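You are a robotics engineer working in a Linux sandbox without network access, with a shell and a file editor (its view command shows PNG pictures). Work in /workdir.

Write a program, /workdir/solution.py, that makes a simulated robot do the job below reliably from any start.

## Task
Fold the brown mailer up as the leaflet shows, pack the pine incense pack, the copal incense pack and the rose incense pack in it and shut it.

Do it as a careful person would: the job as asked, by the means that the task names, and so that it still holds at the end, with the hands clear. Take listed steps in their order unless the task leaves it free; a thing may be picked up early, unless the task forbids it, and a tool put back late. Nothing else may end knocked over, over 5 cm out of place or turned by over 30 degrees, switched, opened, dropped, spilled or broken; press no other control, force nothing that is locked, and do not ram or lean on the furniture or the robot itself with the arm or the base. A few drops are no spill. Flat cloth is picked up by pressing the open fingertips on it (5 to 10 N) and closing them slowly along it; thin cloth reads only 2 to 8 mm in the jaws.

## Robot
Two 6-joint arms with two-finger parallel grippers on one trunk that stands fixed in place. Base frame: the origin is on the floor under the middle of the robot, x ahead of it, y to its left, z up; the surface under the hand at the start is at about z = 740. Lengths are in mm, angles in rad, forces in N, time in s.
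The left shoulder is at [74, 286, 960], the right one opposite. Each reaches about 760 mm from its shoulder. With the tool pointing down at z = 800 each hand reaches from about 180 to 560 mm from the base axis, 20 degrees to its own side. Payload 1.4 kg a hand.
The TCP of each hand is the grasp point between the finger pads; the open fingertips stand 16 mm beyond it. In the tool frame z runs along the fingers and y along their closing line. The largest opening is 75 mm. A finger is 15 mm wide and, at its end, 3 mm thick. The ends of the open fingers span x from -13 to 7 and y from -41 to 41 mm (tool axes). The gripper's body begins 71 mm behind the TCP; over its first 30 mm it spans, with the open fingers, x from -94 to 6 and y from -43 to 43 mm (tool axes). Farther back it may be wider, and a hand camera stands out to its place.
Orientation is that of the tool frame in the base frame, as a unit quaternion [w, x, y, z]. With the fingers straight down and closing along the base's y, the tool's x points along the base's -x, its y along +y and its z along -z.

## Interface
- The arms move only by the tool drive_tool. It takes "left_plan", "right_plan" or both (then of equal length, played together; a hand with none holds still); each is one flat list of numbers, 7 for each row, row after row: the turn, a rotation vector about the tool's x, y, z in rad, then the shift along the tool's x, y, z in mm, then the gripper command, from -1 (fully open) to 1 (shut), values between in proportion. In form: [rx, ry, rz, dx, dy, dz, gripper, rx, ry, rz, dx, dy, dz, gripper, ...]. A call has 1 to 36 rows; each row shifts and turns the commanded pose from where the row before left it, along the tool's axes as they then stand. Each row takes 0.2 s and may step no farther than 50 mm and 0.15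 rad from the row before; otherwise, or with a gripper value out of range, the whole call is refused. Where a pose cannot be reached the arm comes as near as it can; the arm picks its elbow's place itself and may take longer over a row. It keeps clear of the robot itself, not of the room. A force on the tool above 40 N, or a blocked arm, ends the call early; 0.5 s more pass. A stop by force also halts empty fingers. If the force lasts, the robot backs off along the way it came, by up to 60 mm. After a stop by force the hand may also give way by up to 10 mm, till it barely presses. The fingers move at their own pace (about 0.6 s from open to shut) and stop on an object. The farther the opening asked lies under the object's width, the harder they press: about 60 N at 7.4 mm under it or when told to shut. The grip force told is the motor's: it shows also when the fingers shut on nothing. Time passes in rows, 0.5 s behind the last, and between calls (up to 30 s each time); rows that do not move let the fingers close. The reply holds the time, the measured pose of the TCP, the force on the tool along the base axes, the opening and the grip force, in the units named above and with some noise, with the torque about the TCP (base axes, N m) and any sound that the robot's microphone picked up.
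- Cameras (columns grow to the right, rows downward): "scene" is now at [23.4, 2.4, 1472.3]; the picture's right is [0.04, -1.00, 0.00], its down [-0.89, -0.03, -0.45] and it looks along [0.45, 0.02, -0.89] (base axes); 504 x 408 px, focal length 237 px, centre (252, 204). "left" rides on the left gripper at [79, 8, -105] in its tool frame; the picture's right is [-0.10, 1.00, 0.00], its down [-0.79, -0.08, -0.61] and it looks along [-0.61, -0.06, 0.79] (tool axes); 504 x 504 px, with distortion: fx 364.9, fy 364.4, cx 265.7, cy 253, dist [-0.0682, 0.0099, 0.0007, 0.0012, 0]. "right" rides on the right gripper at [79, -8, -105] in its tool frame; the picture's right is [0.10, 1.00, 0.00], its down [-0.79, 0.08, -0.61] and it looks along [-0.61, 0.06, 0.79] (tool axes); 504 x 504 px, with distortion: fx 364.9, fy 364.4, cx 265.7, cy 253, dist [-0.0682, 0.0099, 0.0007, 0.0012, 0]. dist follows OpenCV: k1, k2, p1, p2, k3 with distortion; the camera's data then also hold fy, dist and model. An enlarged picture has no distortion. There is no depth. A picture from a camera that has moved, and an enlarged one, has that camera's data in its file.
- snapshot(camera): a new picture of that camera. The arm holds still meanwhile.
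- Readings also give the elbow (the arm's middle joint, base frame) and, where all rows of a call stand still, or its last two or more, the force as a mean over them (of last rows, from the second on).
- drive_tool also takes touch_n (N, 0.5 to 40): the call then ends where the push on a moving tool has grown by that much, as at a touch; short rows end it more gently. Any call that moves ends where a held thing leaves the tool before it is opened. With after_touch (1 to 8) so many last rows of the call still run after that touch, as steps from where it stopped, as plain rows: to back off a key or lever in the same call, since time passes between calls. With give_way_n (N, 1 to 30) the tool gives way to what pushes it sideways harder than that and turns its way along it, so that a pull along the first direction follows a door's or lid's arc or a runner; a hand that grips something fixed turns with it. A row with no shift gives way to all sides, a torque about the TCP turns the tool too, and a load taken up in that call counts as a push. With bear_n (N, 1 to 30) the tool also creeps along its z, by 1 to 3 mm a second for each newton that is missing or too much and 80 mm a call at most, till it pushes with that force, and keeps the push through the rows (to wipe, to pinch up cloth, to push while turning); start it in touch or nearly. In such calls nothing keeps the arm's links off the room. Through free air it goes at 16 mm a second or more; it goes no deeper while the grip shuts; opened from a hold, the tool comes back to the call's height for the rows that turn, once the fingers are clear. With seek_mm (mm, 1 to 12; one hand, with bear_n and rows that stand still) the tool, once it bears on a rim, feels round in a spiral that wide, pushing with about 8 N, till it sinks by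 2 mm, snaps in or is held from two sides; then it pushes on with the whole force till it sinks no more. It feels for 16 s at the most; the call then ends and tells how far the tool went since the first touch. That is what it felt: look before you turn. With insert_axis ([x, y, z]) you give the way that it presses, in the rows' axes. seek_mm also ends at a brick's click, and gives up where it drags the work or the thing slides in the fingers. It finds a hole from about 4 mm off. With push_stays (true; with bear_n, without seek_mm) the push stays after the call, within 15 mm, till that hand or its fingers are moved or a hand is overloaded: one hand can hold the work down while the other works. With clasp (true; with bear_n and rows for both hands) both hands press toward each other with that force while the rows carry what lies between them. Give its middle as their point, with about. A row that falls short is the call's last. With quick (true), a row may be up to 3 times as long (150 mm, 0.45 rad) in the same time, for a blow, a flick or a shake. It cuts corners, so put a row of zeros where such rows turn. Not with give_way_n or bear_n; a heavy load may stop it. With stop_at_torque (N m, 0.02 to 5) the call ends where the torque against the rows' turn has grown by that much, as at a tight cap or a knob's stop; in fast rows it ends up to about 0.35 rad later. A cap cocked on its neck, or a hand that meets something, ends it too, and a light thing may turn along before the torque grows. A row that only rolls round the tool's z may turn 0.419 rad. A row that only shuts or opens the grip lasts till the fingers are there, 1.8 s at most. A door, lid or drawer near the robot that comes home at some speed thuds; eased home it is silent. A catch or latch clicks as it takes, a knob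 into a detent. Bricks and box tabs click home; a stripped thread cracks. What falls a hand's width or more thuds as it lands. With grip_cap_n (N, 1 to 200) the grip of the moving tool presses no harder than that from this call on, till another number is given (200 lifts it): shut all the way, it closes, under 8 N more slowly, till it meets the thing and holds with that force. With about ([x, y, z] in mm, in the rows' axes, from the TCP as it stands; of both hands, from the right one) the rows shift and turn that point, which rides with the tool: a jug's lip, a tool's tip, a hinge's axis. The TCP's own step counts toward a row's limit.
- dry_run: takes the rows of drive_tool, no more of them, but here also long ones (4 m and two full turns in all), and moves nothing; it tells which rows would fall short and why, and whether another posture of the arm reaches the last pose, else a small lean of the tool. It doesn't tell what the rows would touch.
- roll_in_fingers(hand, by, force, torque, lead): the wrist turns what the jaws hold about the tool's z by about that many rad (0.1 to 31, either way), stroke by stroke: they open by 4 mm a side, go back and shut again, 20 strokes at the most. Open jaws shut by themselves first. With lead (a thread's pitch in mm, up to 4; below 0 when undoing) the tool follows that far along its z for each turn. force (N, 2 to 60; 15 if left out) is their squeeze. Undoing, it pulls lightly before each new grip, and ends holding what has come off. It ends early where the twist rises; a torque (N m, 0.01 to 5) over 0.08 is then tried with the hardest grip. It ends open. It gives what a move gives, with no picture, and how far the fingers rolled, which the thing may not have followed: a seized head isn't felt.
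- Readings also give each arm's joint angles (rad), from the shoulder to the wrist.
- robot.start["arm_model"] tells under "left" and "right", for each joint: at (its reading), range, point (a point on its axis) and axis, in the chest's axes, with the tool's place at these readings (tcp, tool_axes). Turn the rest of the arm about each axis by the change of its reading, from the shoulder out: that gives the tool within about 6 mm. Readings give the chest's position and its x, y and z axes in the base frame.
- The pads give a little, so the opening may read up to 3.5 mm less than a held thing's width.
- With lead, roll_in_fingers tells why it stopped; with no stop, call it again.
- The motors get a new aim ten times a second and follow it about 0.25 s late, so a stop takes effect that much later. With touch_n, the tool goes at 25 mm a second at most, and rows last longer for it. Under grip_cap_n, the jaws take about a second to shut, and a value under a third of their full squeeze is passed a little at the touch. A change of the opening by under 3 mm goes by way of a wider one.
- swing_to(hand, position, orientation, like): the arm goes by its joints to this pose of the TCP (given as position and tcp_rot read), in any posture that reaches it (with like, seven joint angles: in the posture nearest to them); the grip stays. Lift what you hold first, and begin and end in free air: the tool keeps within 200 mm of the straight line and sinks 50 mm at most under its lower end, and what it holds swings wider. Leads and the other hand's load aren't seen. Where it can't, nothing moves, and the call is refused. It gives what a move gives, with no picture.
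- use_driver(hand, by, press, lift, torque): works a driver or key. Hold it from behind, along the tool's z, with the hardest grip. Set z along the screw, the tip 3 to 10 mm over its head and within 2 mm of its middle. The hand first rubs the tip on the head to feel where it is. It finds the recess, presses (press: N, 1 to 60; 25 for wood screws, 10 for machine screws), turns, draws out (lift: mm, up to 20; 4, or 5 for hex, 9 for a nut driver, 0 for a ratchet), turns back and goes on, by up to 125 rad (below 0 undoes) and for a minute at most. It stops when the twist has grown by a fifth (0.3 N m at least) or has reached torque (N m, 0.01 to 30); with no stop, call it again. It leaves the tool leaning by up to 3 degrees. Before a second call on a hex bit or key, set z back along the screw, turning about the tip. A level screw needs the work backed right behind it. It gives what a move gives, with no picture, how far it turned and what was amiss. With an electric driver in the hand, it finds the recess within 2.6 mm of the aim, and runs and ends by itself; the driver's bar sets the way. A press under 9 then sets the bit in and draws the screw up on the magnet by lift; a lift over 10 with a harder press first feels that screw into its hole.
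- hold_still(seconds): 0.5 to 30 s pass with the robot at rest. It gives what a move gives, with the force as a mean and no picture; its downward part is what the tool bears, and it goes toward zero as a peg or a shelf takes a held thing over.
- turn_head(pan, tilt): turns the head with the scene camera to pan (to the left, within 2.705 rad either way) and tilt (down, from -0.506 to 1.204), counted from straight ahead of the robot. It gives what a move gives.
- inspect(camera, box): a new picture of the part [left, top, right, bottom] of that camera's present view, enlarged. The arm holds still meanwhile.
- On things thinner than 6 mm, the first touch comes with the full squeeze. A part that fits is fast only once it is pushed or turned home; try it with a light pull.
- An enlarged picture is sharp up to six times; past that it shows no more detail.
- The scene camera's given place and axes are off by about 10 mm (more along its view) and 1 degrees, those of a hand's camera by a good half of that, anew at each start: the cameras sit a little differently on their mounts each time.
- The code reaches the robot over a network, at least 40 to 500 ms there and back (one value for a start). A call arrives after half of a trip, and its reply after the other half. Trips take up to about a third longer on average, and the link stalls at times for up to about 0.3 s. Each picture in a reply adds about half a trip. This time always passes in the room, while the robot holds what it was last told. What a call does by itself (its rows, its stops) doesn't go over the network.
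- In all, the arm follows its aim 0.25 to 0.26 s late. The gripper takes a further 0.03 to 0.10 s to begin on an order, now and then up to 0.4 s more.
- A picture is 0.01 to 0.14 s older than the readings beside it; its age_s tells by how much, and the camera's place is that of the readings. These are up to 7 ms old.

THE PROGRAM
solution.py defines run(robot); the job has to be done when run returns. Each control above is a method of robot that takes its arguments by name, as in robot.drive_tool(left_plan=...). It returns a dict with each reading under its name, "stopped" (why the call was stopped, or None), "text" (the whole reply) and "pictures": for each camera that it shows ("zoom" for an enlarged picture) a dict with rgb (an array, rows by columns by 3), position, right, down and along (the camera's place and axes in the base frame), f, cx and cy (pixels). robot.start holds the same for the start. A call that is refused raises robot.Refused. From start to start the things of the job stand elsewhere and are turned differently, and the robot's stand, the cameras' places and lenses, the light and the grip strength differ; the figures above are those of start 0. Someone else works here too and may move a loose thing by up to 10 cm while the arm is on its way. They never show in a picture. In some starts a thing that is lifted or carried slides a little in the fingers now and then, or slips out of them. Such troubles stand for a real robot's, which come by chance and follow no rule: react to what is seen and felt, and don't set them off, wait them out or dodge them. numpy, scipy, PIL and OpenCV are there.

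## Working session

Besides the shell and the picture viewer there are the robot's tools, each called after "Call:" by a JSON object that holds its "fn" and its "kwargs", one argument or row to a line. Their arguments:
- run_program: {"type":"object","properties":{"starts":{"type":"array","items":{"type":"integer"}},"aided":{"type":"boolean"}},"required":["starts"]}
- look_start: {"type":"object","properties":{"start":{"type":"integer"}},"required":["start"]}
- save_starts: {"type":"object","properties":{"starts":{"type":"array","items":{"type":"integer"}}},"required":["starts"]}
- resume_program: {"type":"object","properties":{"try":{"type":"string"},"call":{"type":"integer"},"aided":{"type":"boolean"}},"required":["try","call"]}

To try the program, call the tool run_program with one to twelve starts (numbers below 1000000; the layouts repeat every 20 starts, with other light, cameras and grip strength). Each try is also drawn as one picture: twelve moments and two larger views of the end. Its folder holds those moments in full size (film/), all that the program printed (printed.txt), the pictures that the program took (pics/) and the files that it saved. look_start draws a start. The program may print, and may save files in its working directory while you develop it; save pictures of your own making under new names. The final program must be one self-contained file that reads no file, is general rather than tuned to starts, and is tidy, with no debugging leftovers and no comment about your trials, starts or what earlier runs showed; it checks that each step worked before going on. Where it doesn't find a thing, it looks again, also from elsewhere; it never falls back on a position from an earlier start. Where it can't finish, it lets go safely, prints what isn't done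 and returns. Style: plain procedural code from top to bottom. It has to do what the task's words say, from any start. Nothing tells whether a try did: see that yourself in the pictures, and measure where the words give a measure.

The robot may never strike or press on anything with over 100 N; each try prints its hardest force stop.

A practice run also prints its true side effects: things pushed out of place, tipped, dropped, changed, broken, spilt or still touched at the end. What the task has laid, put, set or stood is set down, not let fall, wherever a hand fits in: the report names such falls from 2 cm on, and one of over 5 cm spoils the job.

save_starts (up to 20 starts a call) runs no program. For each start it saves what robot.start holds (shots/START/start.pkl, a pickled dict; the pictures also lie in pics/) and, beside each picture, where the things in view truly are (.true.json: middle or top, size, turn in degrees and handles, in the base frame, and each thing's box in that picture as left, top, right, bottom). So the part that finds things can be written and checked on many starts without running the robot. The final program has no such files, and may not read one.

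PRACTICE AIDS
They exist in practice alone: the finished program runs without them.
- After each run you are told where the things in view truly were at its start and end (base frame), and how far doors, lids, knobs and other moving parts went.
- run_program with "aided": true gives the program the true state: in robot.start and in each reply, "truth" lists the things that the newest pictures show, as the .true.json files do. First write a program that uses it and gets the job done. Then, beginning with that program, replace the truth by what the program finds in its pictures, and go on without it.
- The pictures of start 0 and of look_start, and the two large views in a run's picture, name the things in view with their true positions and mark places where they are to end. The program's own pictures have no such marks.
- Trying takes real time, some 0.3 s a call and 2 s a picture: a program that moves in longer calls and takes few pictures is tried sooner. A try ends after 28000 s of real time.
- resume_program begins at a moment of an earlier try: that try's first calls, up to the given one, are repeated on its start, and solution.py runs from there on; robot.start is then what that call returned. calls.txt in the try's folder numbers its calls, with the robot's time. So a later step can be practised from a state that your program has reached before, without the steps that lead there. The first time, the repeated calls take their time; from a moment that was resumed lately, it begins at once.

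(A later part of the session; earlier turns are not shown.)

```bash
cd /workdir && cat src/j_job.py && cat src/i_shut.py && cat src/dev.py && cat e.py && cat mk.sh && wc -l src/*
```

```text
# ---------------------------------------------------------------- the job

def back_off(rig):
    """After a move that was cut short: open the hands a little, draw them back and up, the holding one last."""
    holder = rig.pop("hold", ("right",))[0]
    for hand in (OTHER[holder], holder):
        tip, R = tip_pose(rig, hand)
        gap = min(rig["read"][hand + "_opening"] + 18, 75.0)
        if tip[2] < TABLE + 150 or abs(in_box(rig["box"], tip)[1]) < 200:
            back = tip - 60 * R[:, 2], R, gap, NO_FORCE
            try:
                drive(rig, 100, 1, 200, **{hand: [(tip, R, gap, NO_FORCE), back, lifted(back, max(back[0][2] - TABLE, 110))]})
            except Stopped:
                pass
        restart_from_here(rig, hand, gap)


def attempt(rig, step, *args):
    """Do a step; if a move is cut short, back off. Gives what the step gives, or None."""
    try:
        return step(rig, *args)
    except Stopped as stop:
        DEBUG("STOPPED", step.__name__, stop); ALARM(rig)
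        back_off(rig)


def review(rig, *unsure):
    stand_aside(rig)
    locate(rig, *unsure)
    CHECK(rig)


def repeat(rig, what, done, unsure, step, *args):
    """Do a step and look at the mailer, until the step's purpose is seen to be met."""
    for _ in range(7):
        if done():
            return
        STAGE(rig, what)
        attempt(rig, step, *args)
        review(rig, *unsure)
    if not done():
        raise Failed(what + " didn't succeed")


def near(rig, place, within):
    return (abs(rig["box"] - place) < within).all()


def make_room(rig):
    """Lay the packs out of the blank's way; gives the y at which it is to be folded."""
    y, slack = None, 0
    for _ in range(9):
        view, packs = find_packs(rig, 3)
        if len(packs) < 3:
            raise Failed("not all three packs are seen")
        locate(rig)
        if y is not None and not any((oblong(place, *PACK[:2]) & working_room(rig["box"], y, slack + 4)[1]).any() for place in packs):
            return y
        plan = plan_room(rig, view, packs, slack)
        if plan is None:
            y, slack = None, slack + 12
            continue
        y, moves = plan
        DEBUG("   plan", y, slack, [spot for _, _, spot in moves])
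        if not all(attempt(rig, move_pack, *move) for move in moves):
            y = None
        elif not moves:
            return y
    raise Failed("the packs could not be laid aside")


def raise_back(rig, place):
    if rig["folds"]["back"] < 12 and not near(rig, place, (22, 35, 9)):
        slide(rig, place)
    elif rig["folds"]["back"] >= 12 or rig["folds"]["front"] > 12 or lift_front(rig):
        stand_aside(rig, "left")
        lift_back(rig)


def raise_front(rig):
    if rig["folds"]["front"] > 7 or lift_front(rig):
        stand_aside(rig)
        hold_down(rig, "left", (4, 6), leaning("left", 19, 25, 88), 23)
        if rig["folds"]["front"] < 35:
            push_front(rig, "right", 90)
        push_front(rig, "right", 113)
        let_go(rig)


def straighten(rig, place):
    take_front(rig, "right", -35)
    carry(rig, rig["box"] * (1, 1, 0), place)
    leave_front(rig)


def fold_side(rig, side):
    """The other hand holds the floor down while this one turns the ears in and rolls the side wall over them."""
    ears = [side + " back ear", side + " front ear"]
    hold_down(rig, *{"left": ("right", (15, -20), leaning("right", 29, 98, 108)), "right": ("left", (0, 25), leaning("left", 28, 95, 95))}[side])
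    for _ in range(3):
        for ear in ears:
            if rig["folds"][ear] < 42:
                push_ear(rig, side, ear.split()[1], 105)
        stand_aside(rig, side)
        locate(rig, *ears, "front"); CHECK(rig)
        if min(rig["folds"][ear] for ear in ears) >= 42:
            locked = roll_side(rig, side)
            let_go(rig)
            return locked
    let_go(rig)


def fold_walls(rig):
    y = make_room(rig)
    folds, aslant, straight = rig["folds"], vec(ASLANT[0], y, ASLANT[1]), vec(STRAIGHT, y, 0)
    repeat(rig, "sliding the blank into reach", lambda: near(rig, aslant, (12, 20, 5)), (), slide, aslant)
    repeat(rig, "raising the back wall", lambda: folds["back"] > 48, ("front", "back"), raise_back, aslant)
    repeat(rig, "raising the front wall", lambda: folds["front"] > 48, ("front", "back"), raise_front)
    repeat(rig, "turning the blank straight", lambda: near(rig, straight, (9, 20, 5)), ("front", "back"), straighten, straight)
    for side in ("right", "left"):
        repeat(rig, "raising the %s side" % side, lambda: folds[side + " inner"] > 10, (), lift_strip, side)
    for side in SIDE:
        STAGE(rig, "folding the %s side" % side)
        if not attempt(rig, fold_side, side):
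            raise Failed("the %s side wall didn't lock" % side)
        review(rig, "front", "back")


def square_walls(rig):
    if rig["box"][2] < 40 or rig["folds"]["back"] < 62:
        square_front(rig)
        carry(rig, vec(350, 0, 50))
        prop_lid(rig)
        leave_front(rig)
    take_front(rig, "right")
    carry(rig, TURNED)
    square_back(rig)
    leave_front(rig)


def turn_back(rig):
    """The left hand takes the tray by its front wall, from over the lid if need be, and turns the wall towards the robot."""
    if rig["box"][2] > 30:
        travel(rig, left=over_lid(rig, 150, 28.0))
        drive(rig, 220, left=[over_lid(rig, -25, 28.0)])
    take_front(rig, "left")
    carry(rig, PACKING)
    leave_front(rig)


def square_tray(rig):
    repeat(rig, "squaring the walls", lambda: rig["folds"]["back"] > 82, (), square_walls)
    repeat(rig, "turning the tray back", lambda: near(rig, PACKING, (14, 20, 7)), (), turn_back)


def pack_all(rig):
    packed = 0
    for _ in range(9):
        STAGE(rig, "pack %d" % packed)
        view, packs = find_packs(rig, 3 - packed)
        locate(rig); CHECK(rig)
        if len(packs) < 3 - packed:
            packed = max(packed, packs_in_tray(rig))
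        if len(packs) < 3 - packed:
            raise Failed("a pack isn't seen")
        if packed < 3:
            place = next_pack(view, packs)
            hand = hand_for(rig, place)
            lean = lean_for(hand, place)
            if lean is None:
                raise Failed("a pack lies out of reach")
            if attempt(rig, pick_pack, hand, place, lean) and attempt(rig, put_pack, hand, place, lean, packed):
                packed += 1
        if packed == 3:
            return
    raise Failed("a pack could not be put in")


def bend_flaps(rig):
    folds = rig["folds"]
    review(rig)
    repeat(rig, "turning the tray back", lambda: near(rig, PACKING, (20, 25, 9)), (), turn_back)
    STAGE(rig, "tops")
    for side in ("right", "left"):
        attempt(rig, press_side, side)
    review(rig)
    for side in ("right", "left"):
        repeat(rig, "folding the %s wing" % side, lambda: folds[side + " wing"] > 83, (side + " wing",),
               with_front_held, OTHER[side], fold_wing, side)
    repeat(rig, "folding the tuck flap", lambda: folds["tuck"] > 35, ("tuck",), with_front_held, "right", fold_tuck)


def shut_lid(rig):
    folds = rig["folds"]
    repeat(rig, "lowering the lid", lambda: folds["lid"] > 60, (), lower_lid)
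    for presses in range(4):
        seen = lid_in(rig["view"], rig["box"])
        STAGE(rig, "front %s" % seen)
        if seen is None or seen["lid"] < 74:
            raise Failed("the tuck flap didn't go in behind the front wall")
        if seen["lid"] > 87 and seen["front"] > (90, 84, 82, 78)[presses]:
            return
        if presses < 3:
            attempt(rig, press_front)
            for side in SIDE:
                attempt(rig, press_side, side)
            review(rig)
    raise Failed("the lid doesn't stay shut")


JOB = (("measuring the blank", survey), ("folding the walls", fold_walls), ("squaring the tray", square_tray),
       ("packing the incense", pack_all), ("folding the wings and the tuck flap", bend_flaps), ("shutting the lid", shut_lid))


def run(robot):
    rig = new_rig(robot)
    for k, (_, stage) in enumerate(JOB):
        try:
            stage(rig)
        except (Failed, robot.Refused) as trouble:
            DEBUG("FAILED", trouble, WHERE(trouble))
            print("Stopped:", trouble)
            print("Not done:", ", ".join(what for what, _ in JOB[k:]))
            back_off(rig)
            return
    print("The mailer is folded, packed and shut.")


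# ---------------------------------------------------------------- shutting the lid

def press_side(rig, side):
    """Shut fingertips press a side wall's top home again after the ears have lifted it."""
    def goal_at(press):
        return box_goal(rig, mirrored(side, (-8, 108.5, 74)), ry(-14) @ leaning(side, 3, 90, 90), 0.0, vec(0, 0, -press))

    travel(rig, **{side: lifted(goal_at(0), 90)})
    settle(rig, side)
    drive(rig, 70, pause=1, **{side: [goal_at(0), goal_at(26)]})
    DEBUG("   top", tip_in_box(rig, side), str(live(rig)).replace("t=", "top="))
    drive(rig, 200, **{side: [goal_at(0), moved(rig, side, goal_at(0), (-10, 10, 30)), moved(rig, side, goal_at(0), (-30, 120, 40))]})


def front_hold(rig, hand, middle, gap):
    """Jaws astride the upper half of the front wall; the hand leans away from the wings and the tuck flap."""
    return box_goal(rig, mirrored(hand, (middle, 45, 40)), ry(-8) @ leaning(hand, 26, 90, 90), gap)


def with_front_held(rig, hand, fold, *args):
    """One hand holds the tray by its front wall while the other folds a flap."""
    over = front_hold(rig, hand, -54, 40.0)
    travel(rig, **{hand: above(over, 105)})
    settle(rig, hand)
    drive(rig, 130, **{hand: [over]})
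    if not 1 < grip(rig, hand, 0.0) < 9:
        raise Stopped("the front wall isn't in the jaws")
    rig["hold"] = hand, front_hold(rig, hand, -53, 0.0), 10
    drive(rig, 100, **{hand: [holding(rig, NO_FORCE)]})
    fold(rig, *args)
    free = front_hold(rig, hand, -54, 22.0)
    drive(rig, 110, **{hand: [rig.pop("hold")[1], free, above(free, 88), moved(rig, hand, above(free, 110), (-30, 20, 0))]})


def pushed_forward(rig, angle):
    """The folds as a push on a flap that has turned by this angle takes the play out of the back wall."""
    share = np.clip(angle / 60, 0, 1)
    return dict(rig["folds"], back=rig["folds"]["back"] + share * (88 - rig["folds"]["back"]), lid=rig["folds"]["lid"] + 3 * share)


def fold_wing(rig, side):
    """One fingertip sweeps the wing round and the jaws pinch it towards the lid, so far that it stays square.

    Then they follow it back, the other fingertip behind the lid, since a wing that snaps back comes to rest too far out."""
    rest = rig["folds"][side + " wing"]

    def goal_at(angle, slack=75.0, clear=0.0, push=0.0):
        out = 2.5 + clear + 1.5 * (cos(angle) > 0)
        ahead = CARD / 2 + 45 * sin(angle) - out * cos(angle)
        gap = np.clip(ahead + slack, 0, 75)
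        spot = 170, 102 + 45 * cos(angle) + out * sin(angle), ahead - gap / 2
        tip = on_panel(pushed_forward(rig, 60 if push else angle - rest), "lid", mirrored(side, spot))
        return box_goal(rig, tip, leaning(side, 72, 90, 90), gap, vec(-push, 0, 0))

    start = moved(rig, side, goal_at(min(rest, 80), 80), (20, 0, 0))
    travel(rig, **{side: moved(rig, side, start, (0, 50, 0))})
    settle(rig, side)
    drive(rig, 110, **{side: [start]})
    drive(rig, 90, **{side: [goal_at(angle, 80, -3) for angle in np.arange(rest, 116, 19)] + [goal_at(130, 12)]}); PEEK(rig, 0)
    drive_held(rig, 50, side, [goal_at(146, 2, push=1), goal_at(165, 0, push=2)])
    grip(rig, side, 0.0, 25)
    DEBUG("   wing", in_box(rig["box"], rig["goal"][side][0]) - tip_in_box(rig, side), rig["read"][side + "_opening"], live(rig))
    drive_held(rig, 60, side, [goal_at(angle, 0, push=push) for angle, push in ((155, 2), (135, 2), (115, 1.5), (100, 0.5))], cap=200)
    DEBUG("   wing back", in_box(rig["box"], rig["goal"][side][0]) - tip_in_box(rig, side), rig["read"][side + "_opening"], live(rig))
    drive(rig, 40, **{side: [goal_at(78, 6, push=0.1)]})
    drive(rig, 200, **{side: [moved(rig, side, rig["goal"][side], (0, 55, 0))]}); PEEK(rig, 0)
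    rig["folds"][side + " wing"] = 88.0


def fold_tuck(rig, target=110):
    """Take the tuck flap by its side edge and turn it forwards, drawing the lid back meanwhile so that its crease doesn't give.

    Afterwards the lid takes the back wall upright again."""
    folds = rig["folds"]
    rest, after = folds["tuck"], max(folds["tuck"], set_after(target - 4))

    def goal_at(angle, back, lid=0.0, pull=0.0, gap=0.0, out=0):
        R, t = placing(dict(folds, back=back, lid=lid, tuck=angle), "tuck")
        axes = R @ rz(83 - out / 4) @ frame((-1, 0, 0), (0, 1, 0))
        return box_goal(rig, R @ (240, 72 + out, CARD / 2) + t, axes, gap, vec(pull, 0, 0))

    found = rest, folds["back"], folds["lid"]
    travel(rig, left=goal_at(*found, gap=56.0, out=90))
    drive(rig, 160, left=[goal_at(*found, gap=56.0, out=50)])
    settle(rig, "left")
    drive(rig, 110, left=[goal_at(*found, gap=56.0)])
    if not 1 < grip(rig, "left", 0.0) < 9:
        raise Stopped("the tuck flap isn't in the jaws")
    for angles in np.array_split(np.linspace(rest, target, 9), 3):
        drive_held(rig, 80, "left", [goal_at(angle, 80, 0, 2.5 * angle / target) for angle in angles], pause=1)
        DEBUG("   tuck", in_box(rig["box"], rig["goal"]["left"][0]) - tip_in_box(rig, "left"), rig["read"]["left_opening"], live(rig))
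    drive_held(rig, 120, "left", [goal_at(80, 80, 0, 1), goal_at(after, 82)])
    drive_held(rig, 60, "left", [goal_at(after, 91, 6, -2)], pause=1)
    DEBUG("   upright", in_box(rig["box"], rig["goal"]["left"][0]) - tip_in_box(rig, "left"), rig["read"]["left_opening"], live(rig))
    drive_held(rig, 60, "left", [goal_at(after, 91, 2)])
    grip(rig, "left", 30.0)
    drive(rig, 160, left=[goal_at(after, 91, 2, gap=30.0, out=60)]); PEEK(rig, 0)
    folds.update(tuck=after, back=90.0, lid=0.0)


def cradle_goal(rig, hand, lid, tuck, on_tuck, pitch, press, gap):
    """Jaws astride the ridge between lid and tuck flap, one fingertip on each."""
    folds, across = dict(rig["folds"], back=90.0, lid=lid, tuck=tuck), ry(-pitch)[:, 0]
    front = on_panel(folds, "tuck", (210.6 + on_tuck, 0, 0))
    face = panel_directions(folds, "lid")[1]
    gap = gap or (on_panel(folds, "lid", (160, 0, 0)) - front) @ face / (across @ face)
    return box_goal(rig, front + across * gap / 2, ry(-pitch) @ leaning(hand, 0, 90, 90), gap, vec(np.interp(lid, (17, 27, 45, 60), (-0.1, 0.08, 0.1, 0)), 0, -1) * press)


def lid_goal(rig, hand, lid, pitch, press, gap):
    """Open jaws whose far fingertip bears on the middle of the lid."""
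    touch = on_panel(dict(rig["folds"], back=90.0, lid=lid), "lid", (169, 0, 0))
    return box_goal(rig, touch - ry(-pitch)[:, 0] * gap / 2, ry(-pitch) @ leaning(hand, 0, 90, 90), gap,
                    vec(-0.7 * cos(lid), 0, -1) * press)


# The way down: the folds of lid and tuck flap, the near fingertip's distance from their crease, the hand's lean,
# its push and its opening (0: both fingertips touch).
CRADLE = ((8, 66, 52, 18, 0, 66.0), (14, 82, 53, 12, 1, 66.0), (17, 98, 52, 8, 2, 66.0), (20, 116, 50, 8, 4, 0),
          (27, 119, 50, 13, 6, 0), (36, 120, 50, 17, 6, 0), (45, 120, 49, 21, 6, 0), (53, 119, 46, 24, 7, 0),
          (60, 116, 39, 25, 7, 0))


def lower_lid(rig):
    """One hand's jaws bend the tuck flap in and bring the lid down, so that the flap goes in behind the front wall.

    If a wing stands out a little, the other hand guides it past its side wall."""
    guide = min(SIDE, key=lambda side: rig["folds"][side + " wing"])
    hand, needed = OTHER[guide], rig["folds"][guide + " wing"] < 88

    def beside(out):
        return box_goal(rig, mirrored(guide, (14, out if needed else 190, 93)), leaning(guide, 68, 100, 90), 0.0)

    start = cradle_goal(rig, hand, 0, 42, 50, 22, 0, 66.0)
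    travel(rig, **{hand: lifted(start, 240), guide: beside(150)})
    drive(rig, 120, **{hand: [start], guide: [beside(125)]})
    settle(rig, hand, guide)
    for step, out in zip(CRADLE, (116, 106, 101, 101, 104, 125, 150, 170, 190)):
        drive(rig, 60, **{hand: [cradle_goal(rig, hand, *step)], guide: [beside(out)]})
        DEBUG("   cradle", step[:2], tip_in_box(rig, hand) - in_box(rig["box"], rig["goal"][hand][0]), rig["read"][hand + "_opening"], live(rig))
    for step in ((63, 6, 6, 46.0), (70, -4, 6, 75.0), (84, -6, 9, 75.0), (90, -6, 16, 75.0)):
        drive(rig, 60, **{hand: [lid_goal(rig, hand, *step)]})
        DEBUG("   lid", step[0], tip_in_box(rig, hand) - in_box(rig["box"], rig["goal"][hand][0]), live(rig))
    drive(rig, 100, **{hand: [lifted(rig["goal"][hand], 130)]}); PEEK(rig, 0)


def press_front(rig):
    """The tuck flap has pushed the front wall out: one hand holds the lid down, the other pushes the wall upright again."""
    def pusher(u, force=0):
        return box_goal(rig, (u, -4, 56), leaning("right", 40, 160, 80), 0.0, vec(force, 0, -0.3 * force))

    hold_down(rig, "left", (8, 2), leaning("left", 25, 80, 90), 22, level=77)
    travel(rig, right=lifted(pusher(-80), 100))
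    drive(rig, 140, right=[pusher(-76)])
    settle(rig, "right")
    drive_held(rig, 50, "right", [pusher(-58, 2), pusher(-51, 11)], pause=2)
    DEBUG("   front", tip_in_box(rig, "right"), tip_in_box(rig, "left"), live(rig))
    drive_held(rig, 30, "right", [pusher(-58)])
    drive(rig, 160, right=[pusher(-80), lifted(pusher(-85), 110)])
    let_go(rig, 130); PEEK(rig, 0)

import pickle, os
from PIL import Image
np.set_printoptions(precision=1, suppress=True, linewidth=200)
import builtins
def DEBUG(*a, **k):
    with open("debug.txt", "a") as f: builtins.print(*a, **k, file=f)
START = {}
def key_of(robot): return "%.1f_%.1f_%.1f" % tuple(robot.start["pictures"]["scene"]["position"])
def cached(robot):
    rig = new_rig(robot); import glob
    old, _ = pickle.load(open("/workdir/state/cal_" + key_of(robot) + ".pkl", "rb"))
    for k in ("cal", "scene", "box"): rig[k] = old[k]
    centre_on_arms(rig); RIG[0] = rig
    return rig
def resumed(robot, start, box, **folds):
    rig = new_rig(type("S", (), {"start": pickle.load(open("/workdir/shots/%d/start.pkl" % start, "rb"))}))
    key = key_of(rig["robot"]); rig["robot"] = robot; rig["read"] = robot.hold_still(seconds=0.5)
    old, _ = pickle.load(open("/workdir/state/cal_" + key + ".pkl", "rb"))
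    for k in ("cal", "scene", "box"): rig[k] = old[k]
    centre_on_arms(rig); RIG[0] = rig; rig["box"] = vec(*box); rig["folds"].update({k.replace("_", " "): v for k, v in folds.items()})
    for h in SIDE: restart_from_here(rig, h, rig["read"][h + "_opening"])
    return rig
LONG = {"front wall": "front", "back wall": "back", "lid": "lid", "tuck flap": "tuck"}
for _s in ("left", "right"):
    for _n, _k in (("front ear", "front ear"), ("back ear", "back ear"), ("outer wall", "outer"), ("wall top", "top"), ("inner wall", "inner"), ("lid wing", "wing")):
        LONG[_s + " " + _n] = _s + " " + _k
def take(rig, T):
    for n, t in T.items():
        if "now" in t and n[13:] in LONG: rig["folds"][LONG[n[13:]]] = t["now"]
def live(rig):
    T = {t["name"]: t for t in rig["read"].get("truth", [])}; m = T.get("brown mailer")
    return " ".join("%s=%.1f" % (SHORT[n[13:]], t["now"]) for n, t in sorted(T.items()) if "now" in t and n[13:] in SHORT and abs(t["now"]) > 0.6) + (" | %.0f %.0f %.0f yaw %.0f tilt %.0f" % (*m["centre"], m["yaw"], m["tilt"]) if m else "")
def PEEK(rig, hand): DEBUG("      live", live(rig))
def learn(rig): take(rig, {t["name"]: t for t in rig["read"].get("truth", [])})
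def focus(rig, at, half=120): truth(rig, "focus", at=at, half=half)
def sync(rig, tag=""):
    take(rig, truth(rig, "%s %.0fs" % (tag, rig["read"]["time"]), half=200))
    import json, glob; TRUE.append((tag, rig["box"].copy(), dict(rig["folds"]), rig["scene"].copy())); pickle.dump(TRUE, open("true.pkl", "wb"))
TRUE = []
def save(rig, name, **extra):
    pickle.dump(({k: v for k, v in rig.items() if k != "robot"}, extra), open(name + ".pkl", "wb"))
def load(robot, path):
    rig, extra = pickle.load(open("/workdir/runs/" + path + ".pkl", "rb"))
    rig["robot"] = robot; RIG[0] = rig; rig.setdefault("clicks", 0); rig.setdefault("packs", [])
    if "goal" not in rig: rig["goal"] = {h: park_pose(h) for h in SIDE}
    if "box" in extra: rig["box"] = extra["box"]
    return rig, extra
SHORT = {"front wall": "F", "back wall": "B", "lid": "LID", "tuck flap": "TUCK"}
for _s in ("left", "right"):
    for _n, _k in (("front ear", "fe"), ("back ear", "be"), ("outer wall", "o"), ("wall top", "t"), ("inner wall", "i"), ("lid wing", "w")):
        SHORT[_s + " " + _n] = _s[0].upper() + _k
def truth(rig, tag="", cams=("scene",), at=None, half=260):
    T = {}
    for c in cams:
        if c == "scene":
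            whole = shifted(rig["head"], rig["scene"])
            centre = in_room(rig["box"], (30, 0, 40) if at is None else at)
            x, y = project(whole, centre)
            w = half * whole["f"][0] / ((centre - whole["p"]) @ whole["R"][:, 2])
            r = rig["robot"].inspect(camera="scene", box=[int(x - w), int(y - 0.81 * w), int(x + w), int(y + 0.81 * w)])
        else:
            r = rig["robot"].snapshot(camera=c)
        for t in r.get("truth", []): T[t["name"]] = t
    o = " ".join("%s=%.1f" % (SHORT[n[13:]], t["now"]) for n, t in sorted(T.items()) if "now" in t and n[13:] in SHORT and abs(t["now"]) > 0.6)
    m = T.get("brown mailer")
    print(tag, "|", o, "|", "%.0f %.0f %.0f yaw %.0f tilt %.0f" % (*m["centre"], m["yaw"], m["tilt"]) if m else "")
    return T
def state(rig, h, tag=""):
    p, R = tip_pose(rig, h)
    DEBUG(tag, h, "aim", in_box(rig["box"], rig["goal"][h][0]), "at", in_box(rig["box"], p), "F", rig["read"][h + "_force"], "gap", rig["read"][h + "_opening"], rig["read"]["stopped"] or "", rig["read"].get("sound", ""))
def bp(rig, p, R, gap=0.0, F=(0, 0, 0)):
    return in_room(rig["box"], p), rz(rig["box"][2]) @ R, gap, rz(rig["box"][2]) @ F
LOG = []
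_drive = drive
STRICT = [True]
def drive(rig, *a, **k):
    try: _drive(rig, *a, **k)
    finally:
        known = ("time", "left_", "right_", "chest", "head", "left joints", "right joints", "stops so far")
        for line in rig["read"]["text"].split("\n"):
            if not line.startswith(known): DEBUG("   !! %.0fs" % rig["read"]["time"], line[:170])
def ALARM(rig):
    state(rig, "left"); state(rig, "right"); ALARMS.append(1)
    if len(ALARMS) > 4: raise Failed("too many stops")
ALARMS = []
STAGES = []
def STAGE(rig, what):
    STAGES.append((what, rig["read"]["time"])); DEBUG("== %s %.0fs call %d" % (what, rig["read"]["time"], rig["robot"].calls)); save(rig, "s%03d" % rig["robot"].calls)
def CHECK(rig):
    T = {t["name"]: t for t in rig["robot"].last_truth}; m = T.get("brown mailer")
    DEBUG("   true", live({"read": {"truth": rig["robot"].last_truth}}), "| mine", rig["box"])
    if m and m["tilt"] > 50: raise Failed("toppled")

def swing(rig, h, g): return travel(rig, **{h: g})
def fg(rig, p, R, gap, side, F=(0, 0, 0)):
    return bp(rig, vec(*p) - R @ (0, side * gap / 2, 0), R, gap, F)

def fstate(rig, h, side, tag=""):
    p, R = tip_pose(rig, h); g = rig["goal"][h]
    print(tag, h[0], "aim", in_box(rig["box"], g[0] + g[1] @ (0, side * g[2] / 2, 0)), "at", in_box(rig["box"], p + R @ (0, side * g[2] / 2, 0)), "F", rig["read"][h + "_force"], "gap", rig["read"][h + "_opening"], rig["read"]["stopped"] or "", end=" ")


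class Spy:
    def __init__(s, robot): s.r = robot; s.log = []; s.calls = 0; s.last_truth = []
    def __getattr__(s, n): return getattr(s.r, n)
    def inspect(s, **k):
        s.calls += 1; r = s.r.inspect(**k); s.last_truth = r.get("truth", []); return r
    def snapshot(s, **k):
        s.calls += 1; return s.r.snapshot(**k)
    def drive_tool(s, **k):
        s.calls += 1
        r = s.r.drive_tool(**k); rig = RIG[0]
        s.log.append((k, {n: v for n, v in r.items() if n not in ("pictures", "truth")}, dict(rig["aim"]), dict(rig["goal"]), rig.get("box"), live({"read": r}))); return r
RIG = [None]
_run, _new_rig = run, new_rig
def new_rig(robot):
    RIG[0] = _new_rig(robot); return RIG[0]
def WHERE(e):
    import traceback; return STAGES[-1:], [f.name + ":%d" % f.lineno for f in traceback.extract_tb(e.__traceback__)][1:7]
def run(robot):
    robot = Spy(robot)
    try: main(robot)
    except Exception as e:
        import traceback; m = ("EXC", repr(e), STAGES[-1:], [f.name + ":%d" % f.lineno for f in traceback.extract_tb(e.__traceback__)][2:7]); print(*m); DEBUG(*m)
    pickle.dump(robot.log, open("log.pkl", "wb"))

def which(robot):
    import glob
    for f in glob.glob("/workdir/shots/*/start.pkl"):
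        if np.allclose(pickle.load(open(f, "rb"))["pictures"]["scene"]["position"], robot.start["pictures"]["scene"]["position"]): return int(f.split("/")[-2])

KEPT = []
def KEEP(rig, view, unsure):
    KEPT.append((rig["read"]["time"], {k: view[k] for k in ("p", "R", "f", "c", "dist", "rgb", "hidden")}, rig["box"].copy(), dict(rig["folds"]), unsure, rig["robot"].last_truth)); pickle.dump(KEPT, open("kept.pkl", "wb"))

def resume_rig(robot, *paths):
    def far(path):
        old = pickle.load(open("/workdir/runs/" + path + ".pkl", "rb"))[0]["read"]
        return abs(old["time"] - robot.start["time"]) + sum(np.linalg.norm(np.array(old[h + "_position"]) - robot.start[h + "_position"]) for h in SIDE)
    path = min(paths, key=far); rig = load(robot, path)[0]; DEBUG("resumed", path, far(path)); robot.calls = int(path[-3:]) + 1
    rig["read"] = robot.hold_still(seconds=0.5); rig.setdefault("view", None)
    return rig
def main(robot):
    _run(robot)
#!/bin/bash
cd /workdir; cat src/[a-z]_*.py src/dev.py $1 > solution.py; python3 -m py_compile solution.py
   141 src/a_math.py
   235 src/b_see.py
   282 src/c_arm.py
    83 src/d_cal.py
   143 src/dev.py
   162 src/e_track.py
   472 src/f_fold.py
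   115 src/g_packsee.py
   226 src/h_pack.py
   162 src/i_shut.py
   228 src/j_job.py
  2249 total
```

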